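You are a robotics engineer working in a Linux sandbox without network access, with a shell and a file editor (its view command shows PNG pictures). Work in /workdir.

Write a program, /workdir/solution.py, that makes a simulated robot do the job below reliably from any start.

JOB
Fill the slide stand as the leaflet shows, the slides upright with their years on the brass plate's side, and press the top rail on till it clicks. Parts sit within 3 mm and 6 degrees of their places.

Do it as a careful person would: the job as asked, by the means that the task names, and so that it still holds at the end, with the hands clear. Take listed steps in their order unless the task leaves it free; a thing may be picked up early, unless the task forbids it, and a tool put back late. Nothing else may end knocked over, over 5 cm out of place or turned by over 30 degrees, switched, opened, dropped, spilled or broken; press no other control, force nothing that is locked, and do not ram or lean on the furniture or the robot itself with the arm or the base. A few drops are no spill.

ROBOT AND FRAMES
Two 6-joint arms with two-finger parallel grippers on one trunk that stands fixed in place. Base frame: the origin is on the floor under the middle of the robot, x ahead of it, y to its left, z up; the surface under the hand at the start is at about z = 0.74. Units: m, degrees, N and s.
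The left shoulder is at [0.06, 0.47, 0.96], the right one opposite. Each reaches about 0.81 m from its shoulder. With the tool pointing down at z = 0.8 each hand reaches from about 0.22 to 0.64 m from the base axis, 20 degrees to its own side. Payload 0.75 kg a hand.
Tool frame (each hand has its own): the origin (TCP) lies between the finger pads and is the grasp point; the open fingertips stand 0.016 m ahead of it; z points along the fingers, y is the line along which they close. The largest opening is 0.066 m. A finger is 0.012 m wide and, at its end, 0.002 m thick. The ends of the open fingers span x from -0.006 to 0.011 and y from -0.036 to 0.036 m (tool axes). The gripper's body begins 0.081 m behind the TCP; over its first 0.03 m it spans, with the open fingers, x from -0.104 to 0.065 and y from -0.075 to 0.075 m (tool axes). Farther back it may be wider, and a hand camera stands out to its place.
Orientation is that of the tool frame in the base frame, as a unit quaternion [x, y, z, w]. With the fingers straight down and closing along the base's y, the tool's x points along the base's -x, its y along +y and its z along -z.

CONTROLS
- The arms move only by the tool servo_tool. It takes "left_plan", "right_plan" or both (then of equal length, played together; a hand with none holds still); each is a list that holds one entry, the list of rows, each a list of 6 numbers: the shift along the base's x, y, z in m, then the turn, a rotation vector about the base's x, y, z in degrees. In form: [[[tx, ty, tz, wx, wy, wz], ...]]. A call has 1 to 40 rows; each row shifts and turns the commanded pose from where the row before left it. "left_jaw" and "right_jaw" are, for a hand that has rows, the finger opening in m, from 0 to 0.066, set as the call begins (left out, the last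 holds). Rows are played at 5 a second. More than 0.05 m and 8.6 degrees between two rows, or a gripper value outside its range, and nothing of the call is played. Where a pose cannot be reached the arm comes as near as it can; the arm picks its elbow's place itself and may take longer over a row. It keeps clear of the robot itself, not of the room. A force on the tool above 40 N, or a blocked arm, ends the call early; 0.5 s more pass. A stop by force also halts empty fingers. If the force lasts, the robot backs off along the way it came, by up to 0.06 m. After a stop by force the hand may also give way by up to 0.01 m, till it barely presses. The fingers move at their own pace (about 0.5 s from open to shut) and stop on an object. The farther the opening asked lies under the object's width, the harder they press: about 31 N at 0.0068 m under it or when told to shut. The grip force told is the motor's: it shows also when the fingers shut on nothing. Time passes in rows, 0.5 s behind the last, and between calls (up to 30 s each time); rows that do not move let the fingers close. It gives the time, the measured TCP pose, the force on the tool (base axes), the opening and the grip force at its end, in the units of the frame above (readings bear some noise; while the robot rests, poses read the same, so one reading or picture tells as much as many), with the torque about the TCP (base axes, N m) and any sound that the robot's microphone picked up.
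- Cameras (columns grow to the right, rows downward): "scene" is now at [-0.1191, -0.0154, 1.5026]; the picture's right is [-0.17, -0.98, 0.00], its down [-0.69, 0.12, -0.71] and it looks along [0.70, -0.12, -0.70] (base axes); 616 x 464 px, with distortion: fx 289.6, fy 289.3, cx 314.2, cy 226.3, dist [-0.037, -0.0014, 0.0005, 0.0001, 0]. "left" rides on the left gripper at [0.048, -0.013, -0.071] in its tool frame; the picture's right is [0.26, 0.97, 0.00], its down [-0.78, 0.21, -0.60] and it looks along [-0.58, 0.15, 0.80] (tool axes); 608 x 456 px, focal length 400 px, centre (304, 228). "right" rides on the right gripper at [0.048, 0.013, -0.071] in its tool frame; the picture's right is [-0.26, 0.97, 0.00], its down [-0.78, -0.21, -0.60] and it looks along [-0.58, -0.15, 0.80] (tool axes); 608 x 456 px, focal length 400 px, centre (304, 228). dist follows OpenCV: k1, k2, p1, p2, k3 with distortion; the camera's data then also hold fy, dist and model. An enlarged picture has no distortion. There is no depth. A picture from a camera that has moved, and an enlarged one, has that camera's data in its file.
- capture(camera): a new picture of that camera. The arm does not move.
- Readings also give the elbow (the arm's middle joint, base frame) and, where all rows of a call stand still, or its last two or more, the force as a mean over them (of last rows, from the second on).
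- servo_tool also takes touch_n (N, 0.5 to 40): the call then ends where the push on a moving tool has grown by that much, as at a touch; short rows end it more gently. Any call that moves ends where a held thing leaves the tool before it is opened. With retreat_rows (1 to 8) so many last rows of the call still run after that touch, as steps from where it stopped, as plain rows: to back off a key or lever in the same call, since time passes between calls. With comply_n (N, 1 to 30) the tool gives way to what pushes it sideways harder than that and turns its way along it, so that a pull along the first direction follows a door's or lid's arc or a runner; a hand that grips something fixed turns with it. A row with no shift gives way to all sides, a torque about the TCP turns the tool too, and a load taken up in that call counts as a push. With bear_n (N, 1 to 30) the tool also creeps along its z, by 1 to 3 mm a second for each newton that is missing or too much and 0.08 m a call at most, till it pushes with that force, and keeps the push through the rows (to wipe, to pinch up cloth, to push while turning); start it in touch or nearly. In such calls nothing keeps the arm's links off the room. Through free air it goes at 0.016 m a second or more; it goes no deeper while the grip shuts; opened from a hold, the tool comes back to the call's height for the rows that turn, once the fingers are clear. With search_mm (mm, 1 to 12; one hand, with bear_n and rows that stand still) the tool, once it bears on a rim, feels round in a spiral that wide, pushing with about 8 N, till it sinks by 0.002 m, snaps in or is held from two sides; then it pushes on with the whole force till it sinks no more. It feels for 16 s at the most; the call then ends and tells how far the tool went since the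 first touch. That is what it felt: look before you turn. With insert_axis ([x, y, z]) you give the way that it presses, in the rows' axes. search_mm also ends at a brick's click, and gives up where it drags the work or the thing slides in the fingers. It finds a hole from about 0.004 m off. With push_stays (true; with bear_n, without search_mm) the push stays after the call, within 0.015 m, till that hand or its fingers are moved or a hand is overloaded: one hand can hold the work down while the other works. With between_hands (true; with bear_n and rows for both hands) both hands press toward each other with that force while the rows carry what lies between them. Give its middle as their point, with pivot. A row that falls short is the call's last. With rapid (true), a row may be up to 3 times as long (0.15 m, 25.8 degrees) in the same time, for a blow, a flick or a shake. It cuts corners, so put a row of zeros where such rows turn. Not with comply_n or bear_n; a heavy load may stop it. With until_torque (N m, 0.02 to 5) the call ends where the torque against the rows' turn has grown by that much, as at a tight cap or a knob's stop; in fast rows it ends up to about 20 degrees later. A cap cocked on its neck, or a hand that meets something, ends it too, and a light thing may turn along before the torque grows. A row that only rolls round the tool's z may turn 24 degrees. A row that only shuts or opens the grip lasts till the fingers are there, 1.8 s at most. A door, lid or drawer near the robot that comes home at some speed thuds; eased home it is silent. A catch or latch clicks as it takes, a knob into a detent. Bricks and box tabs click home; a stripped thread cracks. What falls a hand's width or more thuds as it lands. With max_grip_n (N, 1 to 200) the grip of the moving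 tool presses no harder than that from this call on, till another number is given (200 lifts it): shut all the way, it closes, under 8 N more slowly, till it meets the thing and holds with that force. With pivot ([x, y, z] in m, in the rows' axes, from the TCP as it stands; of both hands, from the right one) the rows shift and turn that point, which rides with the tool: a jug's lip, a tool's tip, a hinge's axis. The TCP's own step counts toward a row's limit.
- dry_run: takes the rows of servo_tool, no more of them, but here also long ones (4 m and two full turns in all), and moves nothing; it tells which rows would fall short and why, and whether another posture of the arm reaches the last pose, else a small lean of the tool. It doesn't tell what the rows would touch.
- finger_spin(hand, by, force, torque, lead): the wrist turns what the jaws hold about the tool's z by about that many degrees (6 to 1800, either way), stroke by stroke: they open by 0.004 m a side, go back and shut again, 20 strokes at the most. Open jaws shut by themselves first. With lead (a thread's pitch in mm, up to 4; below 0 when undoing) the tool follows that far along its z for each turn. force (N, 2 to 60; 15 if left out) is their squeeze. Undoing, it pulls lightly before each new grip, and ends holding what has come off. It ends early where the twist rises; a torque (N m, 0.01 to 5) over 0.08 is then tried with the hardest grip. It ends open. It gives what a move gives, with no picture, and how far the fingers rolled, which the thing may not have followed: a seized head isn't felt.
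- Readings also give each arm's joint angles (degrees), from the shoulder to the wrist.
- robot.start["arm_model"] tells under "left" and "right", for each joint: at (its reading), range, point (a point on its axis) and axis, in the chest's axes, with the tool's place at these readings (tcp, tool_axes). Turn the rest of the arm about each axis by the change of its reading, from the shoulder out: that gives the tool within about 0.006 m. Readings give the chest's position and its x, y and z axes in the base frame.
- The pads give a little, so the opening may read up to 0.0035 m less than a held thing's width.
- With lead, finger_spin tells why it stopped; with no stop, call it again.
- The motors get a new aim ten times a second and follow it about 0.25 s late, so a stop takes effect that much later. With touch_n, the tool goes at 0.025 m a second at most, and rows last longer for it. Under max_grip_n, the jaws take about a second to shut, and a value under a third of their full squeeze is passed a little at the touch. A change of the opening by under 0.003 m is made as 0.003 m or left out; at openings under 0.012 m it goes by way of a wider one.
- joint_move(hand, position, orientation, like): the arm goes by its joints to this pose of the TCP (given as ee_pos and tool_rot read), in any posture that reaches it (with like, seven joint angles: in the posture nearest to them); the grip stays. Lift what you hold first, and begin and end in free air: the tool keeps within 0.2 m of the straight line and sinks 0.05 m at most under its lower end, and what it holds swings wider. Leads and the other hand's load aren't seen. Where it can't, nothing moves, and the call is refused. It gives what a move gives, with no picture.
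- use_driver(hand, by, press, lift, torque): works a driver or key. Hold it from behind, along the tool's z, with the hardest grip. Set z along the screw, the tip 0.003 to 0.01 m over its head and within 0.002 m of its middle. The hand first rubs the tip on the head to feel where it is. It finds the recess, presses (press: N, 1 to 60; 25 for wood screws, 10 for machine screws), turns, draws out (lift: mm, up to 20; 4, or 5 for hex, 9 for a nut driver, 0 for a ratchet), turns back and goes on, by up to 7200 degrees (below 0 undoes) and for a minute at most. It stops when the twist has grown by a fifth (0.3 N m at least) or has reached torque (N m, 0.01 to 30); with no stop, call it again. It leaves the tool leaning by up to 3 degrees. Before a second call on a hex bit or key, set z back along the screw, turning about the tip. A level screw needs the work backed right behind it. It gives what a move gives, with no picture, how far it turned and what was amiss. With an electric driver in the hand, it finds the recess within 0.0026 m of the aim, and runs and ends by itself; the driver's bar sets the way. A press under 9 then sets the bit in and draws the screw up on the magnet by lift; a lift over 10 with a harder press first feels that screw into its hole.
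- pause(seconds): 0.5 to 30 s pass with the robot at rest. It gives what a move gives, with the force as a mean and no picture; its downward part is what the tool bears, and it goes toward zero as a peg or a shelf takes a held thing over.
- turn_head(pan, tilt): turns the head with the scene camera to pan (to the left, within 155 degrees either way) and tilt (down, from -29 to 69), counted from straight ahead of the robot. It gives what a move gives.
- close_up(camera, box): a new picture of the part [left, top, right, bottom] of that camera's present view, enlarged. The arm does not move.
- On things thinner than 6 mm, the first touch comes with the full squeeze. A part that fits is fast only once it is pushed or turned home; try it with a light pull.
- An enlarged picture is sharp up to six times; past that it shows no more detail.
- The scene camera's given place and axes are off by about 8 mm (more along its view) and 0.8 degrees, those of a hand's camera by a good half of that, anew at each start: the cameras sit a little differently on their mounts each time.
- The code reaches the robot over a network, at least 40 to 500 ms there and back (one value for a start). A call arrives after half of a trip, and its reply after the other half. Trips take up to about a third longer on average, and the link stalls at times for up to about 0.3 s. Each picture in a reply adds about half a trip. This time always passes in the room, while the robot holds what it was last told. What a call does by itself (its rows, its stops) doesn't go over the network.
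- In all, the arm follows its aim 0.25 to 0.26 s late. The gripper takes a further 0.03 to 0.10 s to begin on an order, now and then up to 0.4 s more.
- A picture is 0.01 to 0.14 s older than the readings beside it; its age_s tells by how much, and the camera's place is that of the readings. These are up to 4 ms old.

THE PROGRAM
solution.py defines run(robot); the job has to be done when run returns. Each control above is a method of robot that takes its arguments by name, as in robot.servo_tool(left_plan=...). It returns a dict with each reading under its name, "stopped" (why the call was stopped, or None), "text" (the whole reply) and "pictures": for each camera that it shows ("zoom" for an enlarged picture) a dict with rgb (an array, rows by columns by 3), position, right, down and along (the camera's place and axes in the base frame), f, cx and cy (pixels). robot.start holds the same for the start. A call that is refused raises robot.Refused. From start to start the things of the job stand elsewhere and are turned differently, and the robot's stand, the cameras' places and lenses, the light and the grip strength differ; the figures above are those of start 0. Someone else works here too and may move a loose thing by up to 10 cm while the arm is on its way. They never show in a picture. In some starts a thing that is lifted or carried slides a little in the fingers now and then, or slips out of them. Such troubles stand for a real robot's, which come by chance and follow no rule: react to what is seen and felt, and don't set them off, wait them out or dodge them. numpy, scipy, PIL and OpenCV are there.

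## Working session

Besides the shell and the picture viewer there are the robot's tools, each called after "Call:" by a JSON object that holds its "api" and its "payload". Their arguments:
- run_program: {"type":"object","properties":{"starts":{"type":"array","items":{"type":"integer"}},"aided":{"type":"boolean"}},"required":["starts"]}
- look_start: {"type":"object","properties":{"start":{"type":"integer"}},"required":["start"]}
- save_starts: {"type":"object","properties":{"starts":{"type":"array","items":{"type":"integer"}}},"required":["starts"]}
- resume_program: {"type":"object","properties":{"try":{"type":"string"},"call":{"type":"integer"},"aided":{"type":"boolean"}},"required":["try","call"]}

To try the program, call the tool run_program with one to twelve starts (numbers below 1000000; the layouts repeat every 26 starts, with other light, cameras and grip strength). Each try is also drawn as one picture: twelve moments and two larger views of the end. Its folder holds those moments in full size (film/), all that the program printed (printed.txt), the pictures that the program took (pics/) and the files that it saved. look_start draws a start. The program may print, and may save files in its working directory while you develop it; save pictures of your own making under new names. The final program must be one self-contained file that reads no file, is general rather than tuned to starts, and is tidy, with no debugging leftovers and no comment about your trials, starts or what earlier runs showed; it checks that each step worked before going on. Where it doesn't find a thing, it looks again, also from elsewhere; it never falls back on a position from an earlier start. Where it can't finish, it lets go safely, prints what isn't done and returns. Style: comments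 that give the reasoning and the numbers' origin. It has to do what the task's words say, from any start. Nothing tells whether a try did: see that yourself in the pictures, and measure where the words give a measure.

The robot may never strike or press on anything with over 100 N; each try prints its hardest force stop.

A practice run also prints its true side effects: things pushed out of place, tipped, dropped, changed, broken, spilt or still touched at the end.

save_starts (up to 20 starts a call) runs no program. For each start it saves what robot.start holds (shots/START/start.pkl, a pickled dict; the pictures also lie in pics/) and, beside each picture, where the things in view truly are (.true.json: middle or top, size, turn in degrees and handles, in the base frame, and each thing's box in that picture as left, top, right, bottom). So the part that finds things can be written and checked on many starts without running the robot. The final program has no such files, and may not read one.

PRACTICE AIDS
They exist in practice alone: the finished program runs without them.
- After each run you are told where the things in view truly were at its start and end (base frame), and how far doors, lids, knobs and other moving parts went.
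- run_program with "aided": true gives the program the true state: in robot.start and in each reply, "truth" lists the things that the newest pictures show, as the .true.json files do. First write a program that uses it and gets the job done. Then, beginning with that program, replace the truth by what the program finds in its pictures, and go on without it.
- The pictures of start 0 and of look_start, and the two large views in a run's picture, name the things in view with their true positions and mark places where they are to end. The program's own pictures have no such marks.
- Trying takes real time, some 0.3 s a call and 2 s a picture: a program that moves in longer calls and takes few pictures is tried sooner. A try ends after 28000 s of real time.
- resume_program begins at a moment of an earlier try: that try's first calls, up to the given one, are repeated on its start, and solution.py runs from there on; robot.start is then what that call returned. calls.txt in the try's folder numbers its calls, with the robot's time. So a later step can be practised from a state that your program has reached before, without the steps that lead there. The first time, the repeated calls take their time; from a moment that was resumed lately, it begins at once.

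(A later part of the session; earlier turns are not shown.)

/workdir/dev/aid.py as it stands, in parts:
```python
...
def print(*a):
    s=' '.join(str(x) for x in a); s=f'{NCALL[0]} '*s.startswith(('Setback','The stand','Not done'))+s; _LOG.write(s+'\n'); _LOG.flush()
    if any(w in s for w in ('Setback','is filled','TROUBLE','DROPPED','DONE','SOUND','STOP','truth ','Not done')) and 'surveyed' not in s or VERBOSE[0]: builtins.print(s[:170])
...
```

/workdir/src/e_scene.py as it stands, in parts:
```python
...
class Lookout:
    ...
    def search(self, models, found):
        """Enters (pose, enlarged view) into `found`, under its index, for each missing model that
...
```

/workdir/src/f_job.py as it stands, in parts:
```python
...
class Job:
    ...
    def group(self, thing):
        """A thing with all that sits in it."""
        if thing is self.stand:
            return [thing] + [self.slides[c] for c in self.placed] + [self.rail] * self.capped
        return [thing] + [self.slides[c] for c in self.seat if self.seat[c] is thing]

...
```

View /workdir/pics/s.png

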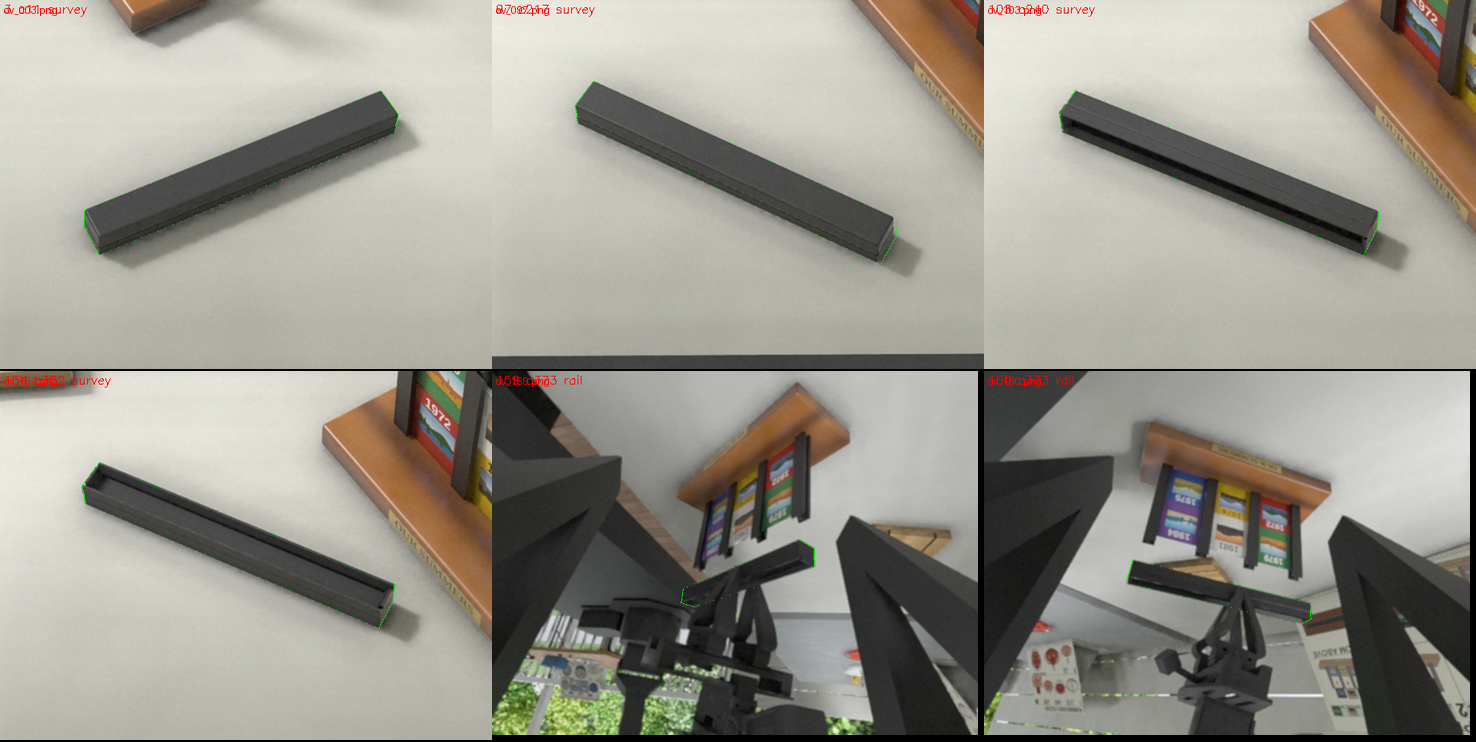

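```bash
cd /workdir; for r in 012_start21 018_start101 022_start116; do echo == $r; n=$(grep -n "left the tool" runs/$r/texts.txt | head -1 | cut -d: -f1); sed -n "$((n-70)),$((n+1))p" runs/$r/texts.txt | grep -i "^---\|_ee_pos\|_width\|stopp\|heard" | cut -c1-160; done; tail -5 runs/018_start101/printed.txt; tail -5 runs/012_start21/printed.txt; grep -A12 "Setback" runs/022_start116/log.txt | cut -c1-200
```

```text
== 012_start21
--- 74 servo_tool {'left_plan': 6}
left_ee_pos: [0.4695, 0.2534, 0.829]
left_width: 0.0487
right_ee_pos: [0.2705, -0.4357, 1.0615]
right_width: 0.0657
--- 75 servo_tool {'left_plan': 17}
left_ee_pos: [0.4032, 0.0812, 0.9537]
left_width: 0.0487
right_ee_pos: [0.2704, -0.4357, 1.0615]
right_width: 0.0657
--- 76 capture {'camera': 'left'}
--- 77 servo_tool {'left_plan': 17}
left_ee_pos: [0.2732, 0.4411, 1.0585]
left_width: 0.044
right_ee_pos: [0.2704, -0.4357, 1.0616]
right_width: 0.0657
heard: thud
stopped in row 16 (left hand): the held thing left the tool; the commanded pose is now the measured one
--- 78 close_up {'camera': 'scene', 'box': [116, 99, 510, 396]}
== 018_start101
--- 19 servo_tool {'right_plan': 3, 'right_jaw': 0.0}
left_ee_pos: [0.2811, 0.4432, 1.0588]
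left_width: 0.066
right_ee_pos: [0.4396, -0.0672, 0.8618]
right_width: 0.0136
--- 20 servo_tool {'right_plan': 31}
left_ee_pos: [0.281, 0.4432, 1.0589]
left_width: 0.066
right_ee_pos: [0.3249, -0.0649, 0.8632]
right_width: 0.0139
--- 21 servo_tool {'right_plan': 2}
left_ee_pos: [0.281, 0.4432, 1.0589]
left_width: 0.066
right_ee_pos: [0.3212, -0.0605, 0.8657]
right_width: 0.0
stopped in row 2 (right hand): the held thing left the tool; the commanded pose is now the measured one
--- 22 servo_tool {'right_plan': 3, 'right_jaw': 0.045}
== 022_start116
--- 208 servo_tool {'right_plan': 3, 'right_jaw': 0.0}
left_ee_pos: [0.2753, 0.4244, 1.058]
left_width: 0.0659
right_ee_pos: [0.5351, -0.0259, 0.776]
right_width: 0.0194
--- 209 servo_tool {'right_plan': 4}
left_ee_pos: [0.2753, 0.4244, 1.058]
left_width: 0.0659
right_ee_pos: [0.5353, -0.0261, 0.7905]
right_width: 0.0205
--- 210 servo_tool {'right_plan': 15}
left_ee_pos: [0.2753, 0.4244, 1.058]
left_width: 0.0659
right_ee_pos: [0.5353, -0.0257, 0.7929]
right_width: 0.0
stopped in row 1 (right hand): the held thing left the tool; the commanded pose is now the measured one
--- 211 servo_tool {'right_plan': 3, 'right_jaw': 0.045}
   STOP 21 stopped in row 2 (right hand): the held thing left the tool; the commanded pose is now the measured one
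21 TROUBLE the right arm was stopped: stopped in row 2 (right hand): the held thing left the tool; the commanded pose is now the measured one
40 TROUBLE lost sight of the stand
   SOUND 234 heard: snap
DONE calls 250 time 536.1 cpu 49.860262337
 97 ov47 survey holder 0.91/206 [ -3.9 -23.2 -26.6   1.4  -0.1   1. ]
 98 ov48 survey rail 0.98/152 [ -1.8 -23.5 -19.1   0.1   0.5   1.4]
 98 surveyed stand [0.333 0.053] 15 holder [ 0.547 -0.285] -125 holder [0.496 0.224] -63 rail [0.577 0.005] 105 | truth stand [0.346 0.062] 15 rail [0.601 0.012] 106
100 ov49 held blue 0.06/97 [ 0.  -0.7 -0.2 -3.6 -0.3  0.5]
100 TROUBLE the blue slide is not seen in the hand
189 Setback: the grip on the rail failed.
194 ov90 survey stand 0.72/844 [ 1.6 -4.7  0.4 -0.5 -0.   1.7]
195 ov91 survey holder 0.91/196 [ 0.6  1.   1.2 -0.1 -0.4  0.7]
196 ov92 survey holder 0.92/193 [-0.5 -1.3  0.1 -0.2 -0.1 -2.6]
197 ov93 survey rail 0.96/114 [ 5.2 -8.1 -0.9  0.2 -0.5  0.7]
197 surveyed stand [0.307 0.012] 98 holder [0.569 0.242] -119 holder [ 0.611 -0.222] -71 rail [ 0.542 -0.015] 77 | truth stand [0.302 0.003] 97 rail [ 0.537 -0.026] 76
197 cap right (array([-0.003,  0.   ,  0.02 ]), array([ 0.5 ,  0.  , -0.87]))
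199 ov94 locate rail 1.00/60 [ 1.  -0.8 -0.9 -0.  -0.4  0.2]
202 ov95 locate rail 0.97/77 [ 0.4 -0.3 -1.  -0.  -0.3  0.1]
206 felt 0.087
   STOP 210 stopped in row 1 (right hand): the held thing left the tool; the commanded pose is now the measured one
210 Setback: the rail slipped out of the fingers.
215 ov96 survey stand 0.73/844 [ 1.6 -4.7  0.4 -0.5 -0.   1.7]
216 ov97 survey holder 0.93/196 [ 0.6  1.   1.2 -0.1 -0.3  0.7]
217 ov98 survey holder 0.89/193 [-0.5 -1.3  0.1 -0.2 -0.1 -2.6]
218 ov99 survey rail 0.85/104 [ 3.9 -6.8 -1.2  0.1 -0.1  1.6]
218 surveyed stand [0.307 0.012] 98 holder [0.569 0.242] -119 holder [ 0.611 -0.222] -71 rail [ 0.54  -0.017] -106 | truth stand [0.302 0.003] 97 rail [ 0.535 -0.027] 73
218 cap right (array([ 0.003, -0.   ,  0.02 ]), array([-0.5 ,  0.  , -0.87]))
220 ov100 locate rail 1.00/62 [ 0.1  0.1  1.3  0.  -0.1  0.2]
223 ov101 locate rail 0.37/52 [ -0.4 -10.9  11.1  -0.    3.6   1.8]
223 Setback: the rail is not where it was.
228 ov102 survey stand 0.73/844 [ 1.6 -4.7  0.5 -0.5 -0.   1.7]
229 ov103 survey holder 0.93/196 [ 0.7  1.   1.1 -0.1 -0.3  0.7]
230 ov104 survey holder 0.90/193 [-0.5 -1.3  0.1 -0.2 -0.1 -2.6]
231 ov105 survey rail 0.83/107 [-4.2 -7.4 -2.2  0.2 -0.2 -0.6]
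231 surveyed stand [0.307 0.012] 98 holder [0.569 0.242] -119 holder [ 0.611 -0.222] -71 rail [0.466 0.028] -105 | truth stand [0.302 0.003] 97 rail [0.462 0.017] 75
231 cap left (array([-0.001,  0.   ,  0.02 ]), array([ 0.34,  0.  , -0.94]))
233 ov106 locate rail 0.90/52 [ 5.7  4.3 -9.7  0.1 -1.6 -0.4]
235 ov107 locate rail 1.00/51 [-1.3 -3.3  9.7  0.   2.6  0.6]
242 felt 1.714
249 ov108 locate stand 0.72/352 [ 0.7  3.1 -3.9  0.1  0.4 -0.2]
251 ov109 locate stand 0.88/489 [ 0.4 -2.7 -0.4  0.5  0.   0.4]
251 ov110 rail rail 0.56/115 [-5.3 -2.2 -8.2 -1.9  0.3 -1.8]
--
316 Setback: the rail does not go over the posts.
320 ov156 survey stand 0.71/844 [ 1.5 -4.6  0.5 -0.5 -0.   1.8]
321 ov157 survey holder 0.92/196 [ 0.7  1.   1.1 -0.1 -0.3  0.7]
322 ov158 survey holder 0.91/193 [-0.5 -1.4  0.1 -0.2 -0.1 -2.6]
322 surveyed stand [0.307 0.012] 98 holder [0.569 0.242] -119 holder [ 0.611 -0.222] -71 | truth stand [0.302 0.003] 97 rail [0.272 0.425] 179
326 ov159 locate stand 0.69/359 [-0.4  0.   4.2 -0.3  0.5  0.1]
328 ov160 locate stand 0.87/486 [ 0.2  0.   0.  -0.  -0.  -0.1]
328 ov161 rail rail 0.71/100 [ 8.1 -2.7 -0.5 -0.3  1.3  3.9]
328 ov162 rail rail 0.71/100 [ 8.1 -2.7 -0.5 -0.3  1.3  3.9]
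328 rail [ 7.3 -5.2 30.3 -1.   1.2  3.9]
333 ov163 locate stand 0.89/459 [ 0.   0.  -0.   0.1 -0.1 -0.1]
335 ov164 locate stand 0.69/301 [-0.4 -0.   0.5 -0.   0.  -0. ]
335 ov165 rail rail 0.73/81 [-1.9  0.8 -1.2 -0.3 -0.5 -1.2]
```

```bash
cd /workdir; python3 - <<'E'
import glob,re
import numpy as np
# how far do held slides move in the hand between looks?
for f in sorted(glob.glob('runs/02[23]_*/log.txt')):
    big=[]
    for l in open(f):
        m=re.search(r'(\d+) ov\d+ held (\w+) ([\d.]+)/\d+ \[(.*)\]',l)
        if m:
            d=np.array(m.group(4).split(),float)
            if np.abs(d[:3]).max()>3.0 or np.abs(d[3:]).max()>5: big.append((m.group(1),m.group(2),d.tolist()))
    print(f.split('/')[1],big)
E
```

```text
022_start109 []
022_start111 [('103', 'yellow', [0.0, -0.3, 3.6, 0.5, -0.3, -0.1])]
022_start112 [('97', 'yellow', [-0.3, 0.1, -4.0, -0.1, 0.2, -0.1]), ('116', 'blue', [0.4, 0.1, -9.4, -0.5, 0.1, 0.3])]
022_start113 [('127', 'blue', [0.0, 0.9, -6.4, 0.2, 0.2, 0.5]), ('182', 'purple', [-0.3, 0.5, -3.5, -0.6, 0.0, 0.7])]
022_start114 []
022_start115 []
022_start116 [('53', 'red', [1.2, 0.9, -4.9, -0.4, -0.1, -0.6]), ('91', 'blue', [-0.5, 1.2, -5.1, 0.2, 0.2, 0.3]), ('110', 'green', [1.7, 0.2, -3.1, -0.1, -0.1, -0.2]), ('147', 'purple', [-2.3, 1.0, -4.7, -0.5, -0.0, 0.4])]
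022_start21 [('175', 'white', [-0.0, 1.5, -3.7, 1.9, -0.1, 1.2])]
023_start117 []
023_start118 [('172', 'blue', [2.2, 0.5, -6.1, -0.8, 0.2, 0.2])]
023_start119 []
023_start120 [('37', 'red', [1.2, -0.0, -6.8, -0.4, -0.4, -0.0]), ('140', 'purple', [1.6, 1.1, -5.7, 0.2, -0.0, 0.3])]
023_start121 [('82', 'red', [-0.0, 0.1, -5.2, 0.8, 0.1, 0.1])]
023_start122 []
023_start123 []
023_start124 [('62', 'red', [-1.1, 0.6, -5.1, 0.1, 0.2, 0.2]), ('111', 'blue', [0.0, 0.1, -3.6, -0.1, -0.3, -0.3]), ('173', 'purple', [-0.2, -0.7, -6.0, 0.1, 0.1, 0.1])]
023_start125 []
023_start126 [('122', 'blue', [1.1, -0.3, -3.7, -0.8, -0.1, -0.0])]
023_start127 []
023_start128 [('63', 'red', [-0.8, 2.6, -9.9, 1.6, 0.0, 0.2]), ('123', 'green', [0.2, 1.2, -5.2, 0.1, 0.1, -0.0])]
```

```bash
cd /workdir; cat runs/012_start21/printed.txt | sed -n 25,60p | cut -c1-170; sed -n '/^--- 72 /,/^--- 78 /p' runs/012_start21/texts.txt | grep "^---\|left_finger\|left_tool\|left_width\|left_force\|time_s"; grep -n "^ *7[3-7] " runs/012_start21/calls.txt | cut -c1-600
```

```text
 46 ov17 locate stand 0.86/297 [-1.1  0.3 -3.   0.5 -0.6  0.6]
 46 ov18 seated red 0.96/27 [-0.   0.2  0.   0.4 -0.   0. ]
 46 slide yellow left (array([0.   , 0.001, 0.028]), array([ 0.  ,  0.17, -0.98])) 0.036
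 49 ov19 locate holder 0.92/156 [ 5.7  1.1 -1.1  0.1  0.5 -0.3]
 51 ov20 locate holder 0.81/203 [ 0.1 -0.2 -0.2 -0.  -0.2  0.1]
 51 ov21 slide yellow 0.93/73 [-0.1 -0.2  0.2 -0.   0.   0. ]
 51 year 0.814
 56 ov22 held yellow 0.82/110 [ 1.1  0.5 -6.9 -0.  -0.1  0.8]
 56 ov23 locate stand 0.62/193 [-0.7 -0.2 -0.9  0.7 -0.   0.3]
 60 ov24 held yellow 0.86/110 [ 0.   0.  -0.  -0.1  0.  -0. ]
 60 ov25 locate stand 0.63/221 [ 0.6 -0.3  0.1 -0.   0.1 -0.1]
 60 over [ 1.2  0.6  6.3 -0.  -0.2 -0.2]
 62 ov26 held yellow 0.79/107 [-0.  -0.3 -3.1  2.2 -0.3 -0.1]
 62 ov27 locate stand 0.60/235 [-0.2  0.2 -0.2 -0.  -0.  -0.1]
 62 in [ -0.    0.3 -15.5   2.1  -0.3  -0.3]
 67 ov28 locate stand 0.78/391 [-1.2  0.9  0.4 -0.   0.6  0. ]
 67 ov29 seated yellow 0.93/14 [-0.   1.3 -1.1 -0.5  0.2  0.3]
 67 slide blue left (array([0.   , 0.003, 0.028]), array([ 0.,  0., -1.])) 0.05
 69 ov30 locate holder 0.87/227 [ 1.1 -0.2 -0.4 -0.3 -0.1 -0. ]
 71 ov31 locate holder 0.79/273 [ 0.   0.4  0.3  0.1  0.1 -0.1]
 71 ov32 slide blue 0.98/64 [-0.1 -0.1  0.1 -0.   0.1  0. ]
 71 year 0.542
 76 ov33 held blue 0.99/100 [-1.  -0.4 -6.8  0.1  0.4 -0. ]
 76 ov34 locate stand 0.54/294 [ 0.5  0.5  0.5 -0.5 -0.1  0. ]
76 TROUBLE the stand is not where it was
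   SOUND 77 heard: thud
   STOP 77 stopped in row 16 (left hand): the held thing left the tool; the commanded pose is now the measured one
77 TROUBLE the left arm was stopped: stopped in row 16 (left hand): the held thing left the tool; the commanded pose is now the measured one
 79 ov35 survey stand 0.75/317 [ 18.8  -1.8 -27.5  -0.7   0.3  -0.6]
 80 ov36 survey holder 0.72/169 [  4.7 -23.6 -22.4   0.7   1.    3.2]
 81 ov37 survey holder 0.90/206 [ -3.9 -23.2 -26.6   1.4  -0.    1. ]
 82 ov38 survey rail 0.98/153 [ -1.7 -23.2 -18.8   0.1   0.5   1.4]
 82 surveyed stand [0.33  0.053] 15 holder [ 0.545 -0.286] -125 holder [0.494 0.224] -63 rail [0.574 0.005] 105 | truth stand [0.346 0.062] 15 rail [0.601 0.012] 106
 84 ov39 held blue 0.11/97 [ 0.  -0.8 -0.2 -4.1 -0.2  0.3]
84 TROUBLE the blue slide is not seen in the hand
 87 ov40 survey stand 0.74/317 [ 18.5  -1.8 -27.   -0.7   0.4  -0.6]
--- 72 servo_tool {'left_plan': 4, 'left_jaw': 0.064}
time_s: 126.0
left_tool_rot: [-0.251, 0.968, 0.006, -0.009]
left_force: [1.4, -0.8, 4.5]
left_width: 0.066
left_finger_force: 0.1
--- 73 servo_tool {'left_plan': 3, 'left_jaw': 0.044}
time_s: 127.5
left_tool_rot: [-0.251, 0.968, 0.005, -0.008]
left_force: [-3.5, 1.7, 5.0]
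left_width: 0.0487
left_finger_force: 32.3
--- 74 servo_tool {'left_plan': 6}
time_s: 129.3
left_tool_rot: [-0.252, 0.968, 0.008, -0.009]
left_force: [1.7, -0.5, -8.4]
left_width: 0.0487
left_finger_force: 32.1
--- 75 servo_tool {'left_plan': 17}
time_s: 133.3
left_tool_rot: [0.803, -0.596, -0.007, -0.003]
left_force: [2.2, -2.0, 5.3]
left_width: 0.0487
left_finger_force: 32.3
--- 76 capture {'camera': 'left'}
--- 77 servo_tool {'left_plan': 17}
time_s: 139.5
left_tool_rot: [-0.04, 0.999, 0.001, -0.016]
left_force: [-0.1, 0.1, -1.3]
left_width: 0.044
left_finger_force: 0.1
--- 78 close_up {'camera': 'scene', 'box': [116, 99, 510, 396]}
73:73 127.5 s servo_tool
74:74 129.3 s servo_tool
75:75 133.3 s servo_tool
76:76 133.5 s capture
77:77 139.5 s servo_tool
```

View /workdir/runs/012_start21/film.png

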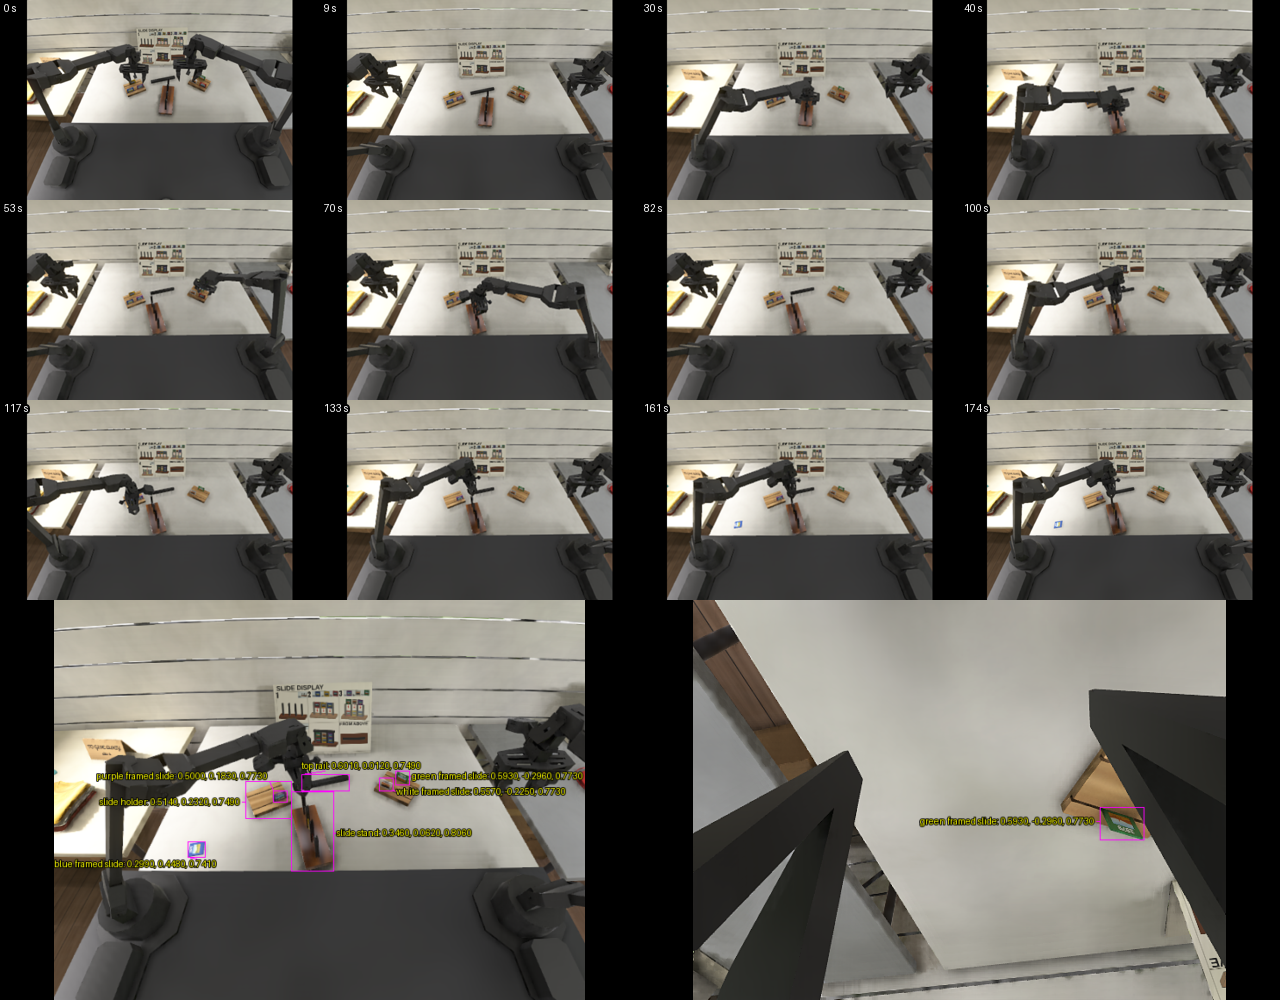

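```bash
cd /workdir; for f in runs/02[23]_*/log.txt; do echo -n "$(echo $f | cut -d/ -f2) "; grep -E "^ *[0-9]+ (cap |rail \[)" $f | cut -c1-100 | tr '\n' '|'; echo; done
```

```text
022_start109 201 cap left (array([-0.001,  0.   ,  0.02 ]), array([-0.17,  0.  , -0.98]))|223 rail [-5.1  8.7 37.5  0.3  1.5  0.2]|
022_start111 183 cap left (array([0.003, 0.   , 0.02 ]), array([ 0.,  0., -1.]))|204 rail [ 0.5 -0.2 30.8 -0.6 -0.6 -1.7]|
022_start112 192 cap left (array([ 0.003, -0.   ,  0.02 ]), array([-0.5 ,  0.  , -0.87]))|213 rail [-0.1 -1.5 30.8  1.5  1.4  1. ]|
022_start113 192 cap left (array([-0.023,  0.   ,  0.017]), array([ 0.5 , -0.  , -0.87]))|213 rail [ 1.3 -9.2 32.8 -0.2  2.6 -3.5]|
022_start114 255 cap right (array([0.02 , 0.   , 0.019]), array([-0.17,  0.  , -0.98]))|275 rail [-2.4 -1.4 35.8 -0.5  0.3 -0.4]|
022_start115 234 cap left (array([0.003, 0.   , 0.02 ]), array([ 0.,  0., -1.]))|255 rail [ 7.5 -3.8 39.6  0.7  0.2  0.1]|
022_start116 179 cap right (array([-0.003,  0.   ,  0.02 ]), array([ 0.5 ,  0.  , -0.87]))|197 cap right (array([-0.003,  0.   ,  0.02 ]), array([ 0.5 ,  0.  , -0.87]))|218 cap right (array([ 0.003, -0.   ,  0.02 ]), array([-0.5 ,  0.  , -0.87]))|231 cap left (array([-0.001,  0.   ,  0.02 ]), array([ 0.34,  0.  , -0.94]))|251 rail [-0.8  1.6 36.1 -0.9 -0.  -2.1]|328 rail [ 7.3 -5.2 30.3 -1.   1.2  3.9]|
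022_start21 280 cap left (array([ 0.003, -0.   ,  0.02 ]), array([-0.5 ,  0.  , -0.87]))|297 rail [ 3.   5.7 23.1 -0.3  1.1 -0.6]|
023_start117 154 cap left (array([0.003, 0.   , 0.02 ]), array([ 0.,  0., -1.]))|175 rail [ 1.8 -8.3 37.6  0.6 -0.1  0. ]|
023_start118 237 cap right (array([0.003, 0.   , 0.02 ]), array([ 0.,  0., -1.]))|260 rail [-2.7 -3.3 34.8 -0.5  0.9  0.4]|
023_start119 177 cap right (array([0.023, 0.   , 0.017]), array([-0.5 ,  0.  , -0.87]))|198 rail [-4.5  1.3 27.8 -0.8 -0.8  0.5]|
023_start120 150 cap right (array([ 0.001, -0.   ,  0.02 ]), array([-0.34,  0.  , -0.94]))|173 rail [ 1.   1.5 35.2  0.1  0.4  0.5]|
023_start121 194 cap right (array([0.003, 0.   , 0.02 ]), array([ 0.,  0., -1.]))|217 rail [-0.9 -7.1 36.9  0.8 -0.6 -0.3]|
023_start122 197 cap right (array([ 0.003, -0.   ,  0.02 ]), array([-0.5 ,  0.  , -0.87]))|218 rail [ 2.2 -5.3 41.8  0.  -1.5  0.3]|
023_start123 186 cap right (array([0.02 , 0.   , 0.019]), array([-0.17,  0.  , -0.98]))|207 rail [ 3.  -2.1 36.   0.7  0.2  0.2]|
023_start124 181 cap left (array([-0.018,  0.   ,  0.02 ]), array([ 0.5 ,  0.  , -0.87]))|202 rail [-3.5 -4.5 41.  -1.   1.8 -0.3]|
023_start125 384 cap left (array([ 0.018, -0.   ,  0.02 ]), array([-0.5 ,  0.  , -0.87]))|407 rail [ 7.8  8.1 39.5  0.8 -0.1  0.1]|
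023_start126 192 cap right (array([0.003, 0.   , 0.02 ]), array([ 0.,  0., -1.]))|217 cap right (array([0.001, 0.   , 0.02 ]), array([ 0.17,  0.  , -0.98]))|298 cap right (array([-0.007,  0.   ,  0.017]), array([-0.5 ,  0.  , -0.87]))|327 cap right (array([-0.001,  0.   ,  0.02 ]), array([-0.17,  0.  , -0.98]))|352 cap right (array([0.016, 0.   , 0.02 ]), array([ 0.17,  0.  , -0.98]))|373 rail [ 0.8  2.7 39.1  1.2 -1.1  0.7]|
023_start127 334 cap right (array([0.012, 0.   , 0.02 ]), array([ 0.5 ,  0.  , -0.87]))|357 cap right (array([ 0.001, -0.   ,  0.02 ]), array([-0.34,  0.  , -0.94]))|
023_start128 179 cap left (array([-0.003,  0.   ,  0.02 ]), array([ 0.,  0., -1.]))|200 rail [ 4.3 -1.5 33.2 -0.2 -0.9 -0.5]|
```

```bash
cd /workdir; for s in 125 127; do echo == $s; grep -v "locate\|held \|seated\|over \| in \[\|survey stand\|survey holder\| slide " runs/023_start$s/log.txt | cut -c1-210 | head -90; done
```

```text
== 125
 11 ov3 survey rail 0.94/77 [5.  4.2 8.2 0.  0.  2.1]
 12 ov4 survey rail 0.37/83 [-5.9  3.2 -1.   0.  -0.   1.7]
 13 ov5 survey rail 0.32/88 [  5.  -10.7  11.4  -0.    0.2   1.3]
 17 ov6 survey rail 0.14/120 [ 1.6 -7.2  9.2  0.6  0.9  4.3]
 18 ov7 survey rail 0.21/126 [-1.7  4.9 -1.4  4.7 -0.9  8.7]
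 19 ov8 survey rail 0.32/92 [11.7 30.9 26.9 -0.   1.1 -7.6]
 23 ov9 survey rail 0.80/128 [-9.1 -2.4 -2.8 -5.1 -0.5 -0.3]
 25 plate -1.0 7.516 0.194
 25 surveyed stand [ 0.376 -0.011] -6 holder [0.477 0.239] -63 holder [ 0.534 -0.274] -125 rail [0.614 0.019] 108 | truth stand [ 0.401 -0.015] -7 rail [0.601 0.012] 106
 25 shove stand left x -0.027 z-axis [ 0.  0. -1.] y-axis [0. 1. 0.] 7/7 [ 0.3761 -0.0108] -6 -> [0.3461 0.0792] -21
 33 dragged [0.348 0.081] -20
 42 ov16 survey rail 0.94/77 [5.  3.9 8.  0.  0.1 2. ]
 43 ov17 survey rail 0.48/90 [ 7.5  1.8  2.7 -0.1  0.3  1. ]
 44 ov18 survey rail 0.36/88 [ 3.3 -0.5  2.4  0.  -0.1  1.4]
 48 ov19 survey rail 0.16/121 [ 1.3 -6.2  8.2 -0.1  0.   5.4]
 49 ov20 survey rail 0.39/85 [-9.   4.9  6.3  0.5 -5.7 15.4]
 50 ov21 survey rail 0.43/105 [ 9.  38.1 34.3 -0.3  0.7 -2.9]
 54 ov22 survey rail 1.00/126 [-4.1 -1.1 -1.3 -1.6 -0.7 -4.3]
 54 surveyed stand [0.343 0.082] -19 holder [0.477 0.239] -63 holder [ 0.534 -0.274] -125 rail [0.58  0.004] 106 | truth stand [0.373 0.076] -20 rail [0.601 0.012] 106
   SOUND 75 heard: thud
178 shove rail left x 0.043 z-axis [-0.5  -0.24 -0.83] y-axis [-0.   -0.96  0.28] 2/4 [0.58   0.0042] 106 -> [0.575  0.0192] 108
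183 Setback: the rail is not where it was.
191 ov98 survey rail 0.94/79 [ 2.4  2.6  7.6  0.   0.2 -0.8]
192 ov99 survey rail 0.55/89 [-22.  -23.9  11.4  -0.   -0.2  -1.3]
193 ov100 survey rail 0.31/88 [ 2.8 -1.3  0.9  0.  -0.1  1.7]
197 ov101 survey rail 0.15/121 [ 3.6 -3.4 10.3 -0.5  1.   4.2]
198 ov102 survey rail 0.31/81 [-5.5 22.3  7.5 -0.2 -3.7 10.5]
199 ov103 survey rail 0.42/105 [ 7.1 39.3 33.8 -0.3  0.8 -2. ]
203 ov104 survey rail 0.90/110 [-0.4 -2.1  3.5  0.1 -0.   1. ]
203 surveyed stand [0.343 0.082] -19 holder [0.477 0.239] -63 holder [ 0.533 -0.274] -125 rail [0.618 0.05 ] 107 | truth stand [0.373 0.076] -20 rail [0.642 0.049] 107
203 Setback: the rail cannot be slid to where it is needed.
209 ov108 survey rail 0.92/79 [ 2.4  2.6  7.7 -0.   0.2 -0.7]
210 ov109 survey rail 0.40/90 [-3.5  7.5 -2.4  0.  -0.   1.1]
211 ov110 survey rail 0.26/74 [ 4.8  2.8  5.  -0.  -0.  -0.5]
215 ov111 survey rail 0.15/121 [ 1.6 -6.1  8.2 -0.1  1.1  3.8]
216 ov112 survey rail 0.38/84 [-6.4  5.1  6.9 -0.5 -6.  15.1]
217 ov113 survey rail 0.35/88 [10.4 29.4 30.3 -0.3  1.  -2.4]
221 ov114 survey rail 0.89/109 [-0.5 -2.5  3.4  0.1 -0.   1. ]
221 surveyed stand [0.343 0.082] -19 holder [0.477 0.239] -63 holder [ 0.533 -0.274] -125 rail [0.618 0.051] 107 | truth stand [0.373 0.076] -20 rail [0.642 0.049] 107
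221 Setback: the rail cannot be slid to where it is needed.
227 ov118 survey rail 0.95/79 [ 2.4  2.6  7.6  0.   0.2 -0.8]
228 ov119 survey rail 0.55/89 [-21.7 -23.7  11.9  -0.1  -0.3  -1.3]
229 ov120 survey rail 0.25/73 [ 3.3  3.2  5.2 -0.  -0.  -0.6]
233 ov121 survey rail 0.17/121 [ 0.7 -3.3 11.  -0.8  0.6  4.7]
234 ov122 survey rail 0.33/91 [ 3.4 13.7  6.7  0.7 -1.2  6.3]
235 ov123 survey rail 0.34/89 [10.8 38.2 32.8 -0.2  0.7 -2.4]
239 ov124 survey rail 0.89/110 [-0.3 -2.   3.4  0.3 -0.   1. ]
239 surveyed stand [0.343 0.082] -19 holder [0.477 0.239] -63 holder [ 0.533 -0.274] -125 rail [0.618 0.051] 107 | truth stand [0.373 0.076] -20 rail [0.642 0.049] 107
239 Setback: the rail cannot be slid to where it is needed.
245 ov128 survey rail 0.94/79 [ 2.4  2.6  7.6 -0.   0.2 -0.8]
246 ov129 survey rail 0.41/90 [-2.8  7.9 -0.9 -0.   0.   1.1]
247 ov130 survey rail 0.27/88 [ 3.  -1.3  0.8 -0.   0.1  1.5]
251 ov131 survey rail 0.16/120 [ 1.1 -7.   7.8  1.1  1.1  3.9]
252 ov132 survey rail 0.35/86 [-6.8  4.2  6.9 -0.5 -6.1 14.8]
253 ov133 survey rail 0.00/84 [0. 0. 0. 0. 0. 0.]
257 ov134 survey rail 0.89/110 [ 2.4  0.1  1.6  0.6  0.2 15.9]
257 surveyed stand [0.343 0.082] -19 holder [0.477 0.239] -63 holder [ 0.533 -0.274] -125 rail [0.618 0.05 ] -73 | truth stand [0.373 0.076] -20 rail [0.642 0.049] 107
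257 shove rail left x -0.043 z-axis [ 0.5   0.24 -0.83] y-axis [0.   0.96 0.28] 2/5 [0.6185 0.0499] -73 -> [0.6035 0.0499] -68
269 felt 1.035
272 dragged [0.606 0.051] -68
281 ov140 survey rail 1.00/76 [ 3.2  5.1  9.2 -0.  -0.1 -0.6]
282 ov141 survey rail 0.39/90 [-3.9  7.2 -3.5 -0.  -0.1  1.1]
283 ov142 survey rail 0.31/88 [ 6.6 -2.9  1.6  0.  -0.1 -2.3]
287 ov143 survey rail 0.17/121 [-0.4 -7.3  9.8  0.3  1.4  3.8]
288 ov144 survey rail 0.37/82 [-7.9  5.1  5.  -0.6 -5.5 15.1]
289 ov145 survey rail 0.18/92 [ 1.9 26.5 20.4 -0.   1.1 -2.7]
293 ov146 survey rail 0.98/124 [-8.4 -2.5 -3.3 -1.   1.1  0.8]
293 surveyed stand [0.343 0.082] -19 holder [0.477 0.239] -63 holder [ 0.534 -0.274] -125 rail [0.607 0.051] 111 | truth stand [0.373 0.076] -20 rail [0.629 0.049] 111
293 Setback: the rail cannot be slid to where it is needed.
299 ov150 survey rail 0.99/76 [ 3.2  5.2  9.3 -0.  -0.1 -0.6]
300 ov151 survey rail 0.54/89 [-21.9 -24.   11.8   0.1  -0.2  -1. ]
301 ov152 survey rail 0.28/88 [ 3.  -1.2  1.  -0.   0.   1.6]
305 ov153 survey rail 0.16/121 [ 0.7 -2.6 11.6 -1.1  0.8  4.3]
306 ov154 survey rail 0.29/83 [-2.5 16.3  6.5  0.2 -2.8  8.9]
307 ov155 survey rail 0.34/89 [10.8 35.6 31.7 -0.1  0.9 -2.2]
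311 ov156 survey rail 0.98/123 [-3.5 -0.2 -0.9 -1.4 -0.9  0.8]
311 surveyed stand [0.343 0.082] -19 holder [0.477 0.239] -63 holder [ 0.533 -0.274] -125 rail [0.608 0.048] 111 | truth stand [0.373 0.076] -20 rail [0.629 0.049] 111
311 shove rail left x 0.006 z-axis [-0.71 -0.19 -0.68] y-axis [-0.   -0.96  0.28] 2/3 [0.6081 0.0476] 111 -> [0.5931 0.0526] 114
323 felt -0.04
326 dragged [0.597 0.053] 114
335 ov162 survey rail 0.99/76 [10.   3.4  9.6  0.  -0.1 -1.9]
336 ov163 survey rail 0.46/89 [ -3.8 -14.   -4.7   0.   -0.3   0.1]
337 ov164 survey rail 0.28/88 [ 6.5 -3.2  1.2 -0.  -0.  -2.4]
341 ov165 survey rail 0.23/104 [-3.9 30.3 17.9 -1.9 -3.9  2.1]
342 ov166 survey rail 0.27/97 [ 29.7 -17.1  12.1   1.    4.6   5.7]
343 ov167 survey rail 0.28/108 [ 2.2 36.3 27.5 -0.3  0.6 -2.1]
347 ov168 survey rail 0.98/106 [ 1.4 -2.8 -0.1  0.4  0.5 -0.5]
347 surveyed stand [0.343 0.082] -19 holder [0.477 0.239] -63 holder [ 0.534 -0.274] -125 rail [0.595 0.057] 114 | truth stand [0.373 0.076] -20 rail [0.616 0.056] 113
347 shove rail left x 0.08 z-axis [-0.26  0.   -0.97] y-axis [-0. -1.  0.] 3/3 [0.5952 0.0567] 114 -> [0.5652 0.0417] 121
360 felt 2.748
== 127
 11 ov3 survey rail 0.89/73 [-3.1  2.4  5.2 -0.   0.1  2.1]
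 12 ov4 survey rail 0.41/74 [-8.6 -0.9  1.8 -0.  -0.3 -7.7]
 13 ov5 survey rail 0.26/73 [10.3 -1.6  5.  -0.   0.1  2.1]
 17 ov6 survey rail 0.39/131 [ 0.6  4.4 -4.3  3.6 -0.6  3.2]
 18 ov7 survey rail 0.16/91 [-6.4 -3.2 15.2 -0.1  1.1  5.2]
 19 ov8 survey rail 0.25/112 [-7.6  8.2  5.9  2.   0.2  2.1]
 23 ov9 survey rail 0.90/153 [-23.4  -9.1  -6.8  -1.6  -1.7   0.1]
 23 plate 1.0 10.277 0.182
 23 surveyed stand [ 0.418 -0.025] -73 holder [0.441 0.228] -125 holder [ 0.502 -0.319] -66 rail [ 0.72 -0.27] 88 | truth stand [ 0.427 -0.034] -74 rail [ 0.673 -0.304] 85
 23 shove stand right x 0.03 z-axis [ 0.  0. -1.] y-axis [-1.  0.  0.] 11/11 [ 0.4184 -0.0255] -73 -> [ 0.3884 -0.0555] -148
 32 dragged [ 0.379 -0.052] -147
 41 ov15 survey rail 0.90/73 [-2.6  3.7  6.3 -0.   0.   2.2]
 42 ov16 survey rail 0.43/74 [-8.9 -4.9 -1.6 -0.  -0.1 -7.8]
 43 ov17 survey rail 0.37/76 [-15.6  -9.   10.1   0.1  -0.3  -5.1]
 47 ov18 survey rail 0.38/133 [ 1.3  6.3 -2.8  2.9 -1.   4.4]
 48 ov19 survey rail 0.17/93 [-6.4 -2.8 15.1  0.1  1.1  5.4]
 49 ov20 survey rail 0.13/109 [ 10.2   0.6 -11.2   1.6  -1.1   1.4]
 53 ov21 survey rail 0.92/153 [-23.1  -9.5  -6.9  -1.5  -1.7   0.1]
 53 surveyed stand [ 0.379 -0.052] -146 holder [0.441 0.228] -125 holder [ 0.502 -0.319] -66 rail [ 0.72  -0.271] 89 | truth stand [ 0.388 -0.06 ] -147 rail [ 0.673 -0.304] 85
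 53 shove stand right x -0.027 z-axis [ 0.  0. -1.] y-axis [0. 1. 0.] 6/6 [ 0.3794 -0.0516] -146 -> [ 0.3344 -0.0516] -176
 62 dragged [ 0.344 -0.061] -176
 71 ov27 survey rail 0.85/73 [-3.2  2.   4.8 -0.   0.1  2.1]
 72 ov28 survey rail 0.39/94 [ 2.7  0.  -0.1  0.1  0.2 10.8]
 73 ov29 survey rail 0.42/74 [-8.9 -5.2 -1.8 -0.  -0.2 -7.8]
 77 ov30 survey rail 0.36/134 [ 2.5  9.9 -1.2  1.5 -1.5  6.8]
 78 ov31 survey rail 0.17/93 [-6.5 -2.8 15.2  0.1  1.1  5.4]
 79 ov32 survey rail 0.25/112 [-5.1  5.2  9.4  3.5 -0.3 -0.2]
 83 ov33 survey rail 0.50/132 [-0.1  0.4 -6.3  0.6 -0.5  0.3]
 84 ov34 survey rail 0.91/153 [-23.6  -9.2  -7.   -1.5  -1.7   0.1]
 84 surveyed stand [ 0.346 -0.062] -175 holder [0.441 0.228] -125 holder [ 0.502 -0.319] -66 rail [ 0.719 -0.268] 89 | truth stand [ 0.354 -0.069] -176 rail [ 0.673 -0.304] 85
   SOUND 148 heard: thud
210 Setback: the rail cannot be slid to where it is needed.
216 ov110 survey rail 0.92/73 [-2.6  3.8  6.4 -0.  -0.   2.2]
217 ov111 survey rail 0.41/74 [-9.1 -8.  -4.  -0.  -0.2 -7.8]
218 ov112 survey rail 0.42/84 [-21.6   1.5 -16.7  -0.   -0.1  -2.1]
222 ov113 survey rail 0.40/131 [ 2.5  1.7 -5.3  4.5 -0.3  3. ]
223 ov114 survey rail 0.19/95 [-7.8 -2.3 11.3  1.7  2.   6.5]
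224 ov115 survey rail 0.00/86 [0. 0. 0. 0. 0. 0.]
228 ov116 survey rail 0.92/153 [-13.5  -8.8  -6.1  -1.5  -1.5   0.1]
228 surveyed stand [ 0.346 -0.062] -175 holder [0.441 0.228] -125 holder [ 0.501 -0.319] -66 rail [ 0.675 -0.235] 87 | truth stand [ 0.354 -0.069] -176 rail [ 0.673 -0.304] 85
228 shove rail right x -0.083 z-axis [ 0.   -0.28 -0.96] y-axis [-0.   -0.96  0.28] 6/6 [ 0.6753 -0.2347] 87 -> [ 0.6453 -0.2047] 49
231 Setback: the rail is not where it was.
239 ov121 survey rail 0.90/73 [-2.4  4.2  6.8 -0.  -0.   2.2]
240 ov122 survey rail 0.37/70 [-7.6  0.7 -8.2 -0.  -0.1  0.4]
241 ov123 survey rail 0.38/76 [-15.6  -9.1  10.    0.1  -0.3  -4.9]
245 ov124 survey rail 0.40/133 [-0.4 21.8 -1.3  1.4 -2.4  0. ]
246 ov125 survey rail 0.34/137 [-2.6 27.4 10.6  4.3  5.2  4.9]
247 ov126 survey rail 0.22/122 [  6.3  -2.9   5.8  -0.4   2.2 -10.3]
251 ov127 survey rail 0.91/153 [-13.5  -8.6  -6.1  -1.5  -1.5   0. ]
251 surveyed stand [ 0.346 -0.062] -175 holder [0.441 0.228] -125 holder [ 0.501 -0.319] -66 rail [ 0.676 -0.236] 87 | truth stand [ 0.354 -0.069] -176 rail [ 0.673 -0.304] 85
251 shove rail right x -0.083 z-axis [ 0.   -0.28 -0.96] y-axis [-0.   -0.96  0.28] 6/6 [ 0.6764 -0.2359] 87 -> [ 0.6464 -0.2059] 49
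254 Setback: the rail is not where it was.
262 ov132 survey rail 0.93/73 [-2.6  3.8  6.4 -0.   0.   2.2]
263 ov133 survey rail 0.41/76 [-8.   8.   9.1 -0.  -0.1  7. ]
264 ov134 survey rail 0.28/83 [-4.4 -1.1  5.6 -0.  -0.3 -2.5]
268 ov135 survey rail 0.39/132 [ 2.1  6.  -2.9  2.6 -1.3  5.4]
269 ov136 survey rail 0.25/134 [ 1.   8.5 -3.2  7.2  1.6 -1.7]
270 ov137 survey rail 0.00/86 [0. 0. 0. 0. 0. 0.]
274 ov138 survey rail 0.90/153 [-13.4  -8.3  -6.   -1.5  -1.5   0.1]
274 surveyed stand [ 0.346 -0.062] -175 holder [0.441 0.229] -125 holder [ 0.501 -0.319] -66 rail [ 0.675 -0.234] 87 | truth stand [ 0.354 -0.069] -176 rail [ 0.673 -0.304] 85
274 shove rail right x -0.083 z-axis [ 0.   -0.28 -0.96] y-axis [-0.   -0.96  0.28] 6/6 [ 0.6746 -0.2339] 87 -> [ 0.6446 -0.2039] 49
277 Setback: the rail is not where it was.
285 ov143 survey rail 0.90/73 [-2.9  2.9  5.6 -0.   0.1  2.1]
286 ov144 survey rail 0.41/74 [-9.  -6.7 -3.2 -0.  -0.1 -7.9]
287 ov145 survey rail 0.33/83 [-0.4 -3.7 -1.9 -0.1  0.1 -1.2]
291 ov146 survey rail 0.38/132 [ 1.3  7.9 -2.7  1.8 -1.5  6.4]
292 ov147 survey rail 0.31/137 [-3.6 27.4  9.9  3.5  5.4  5.2]
293 ov148 survey rail 0.21/131 [-0.2  2.8 -6.1 -2.3  5.5 -2. ]
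297 ov149 survey rail 0.90/153 [-13.7  -8.7  -6.6  -1.5  -1.5   0. ]
297 surveyed stand [ 0.346 -0.062] -175 holder [0.441 0.228] -125 holder [ 0.501 -0.319] -66 rail [ 0.674 -0.233] 87 | truth stand [ 0.354 -0.069] -176 rail [ 0.673 -0.304] 85
297 shove rail right x -0.083 z-axis [ 0.   -0.28 -0.96] y-axis [-0.   -0.96  0.28] 6/6 [ 0.674  -0.2332] 87 -> [ 0.644  -0.2032] 49
310 felt 1.547
313 dragged [ 0.646 -0.203] 50
322 ov155 survey rail 0.84/76 [-10.5  -1.    4.3   0.   -0.2   1.4]
323 ov156 survey rail 0.43/75 [-8.7 -2.1  0.9 -0.  -0.2 -7.8]
324 ov157 survey rail 0.39/99 [14.1  4.  14.6  0.   0.   7.8]
328 ov158 survey rail 0.37/134 [ 1.4  4.7 -4.3  3.1 -0.4  4.5]
329 ov159 survey rail 0.37/149 [ 0.1 27.6 13.   5.3  5.4  4.6]
330 ov160 survey rail 0.23/131 [-2.2 -4.5  8.1  0.9  6.5  9.2]
334 ov161 survey rail 0.72/123 [ -8.2 -17.5  -6.6   0.6  -2.9  -3.8]
334 surveyed stand [ 0.346 -0.062] -175 holder [0.441 0.228] -125 holder [ 0.477 -0.323] -73 rail [ 0.622 -0.198] 51 | truth stand [ 0.354 -0.069] -176 rail [ 0.618 -0.261] 48
334 cap right (array([0.012, 0.   , 0.02 ]), array([ 0.5 ,  0.  , -0.87]))
337 Setback: the rail is not where it was.
345 ov166 survey rail 0.86/76 [-10.4  -1.1   4.2   0.1  -0.1   1.4]
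346 ov167 survey rail 0.38/74 [-8.7 -2.3  0.6 -0.  -0.2 -7.8]
347 ov168 survey rail 0.37/76 [-15.6  -8.9  10.1   0.1  -0.3  -5.2]
351 ov169 survey rail 0.45/132 [ 1.1 18.7 -1.6  2.7 -2.  -1.8]
352 ov170 survey rail 0.17/94 [-6.4 -2.  14.   0.4  1.2  6.5]
353 ov171 survey rail 0.00/85 [0. 0. 0. 0. 0. 0.]
357 ov172 survey rail 0.70/122 [ -8.6 -18.2  -7.3   0.4  -2.9  -3.9]
```

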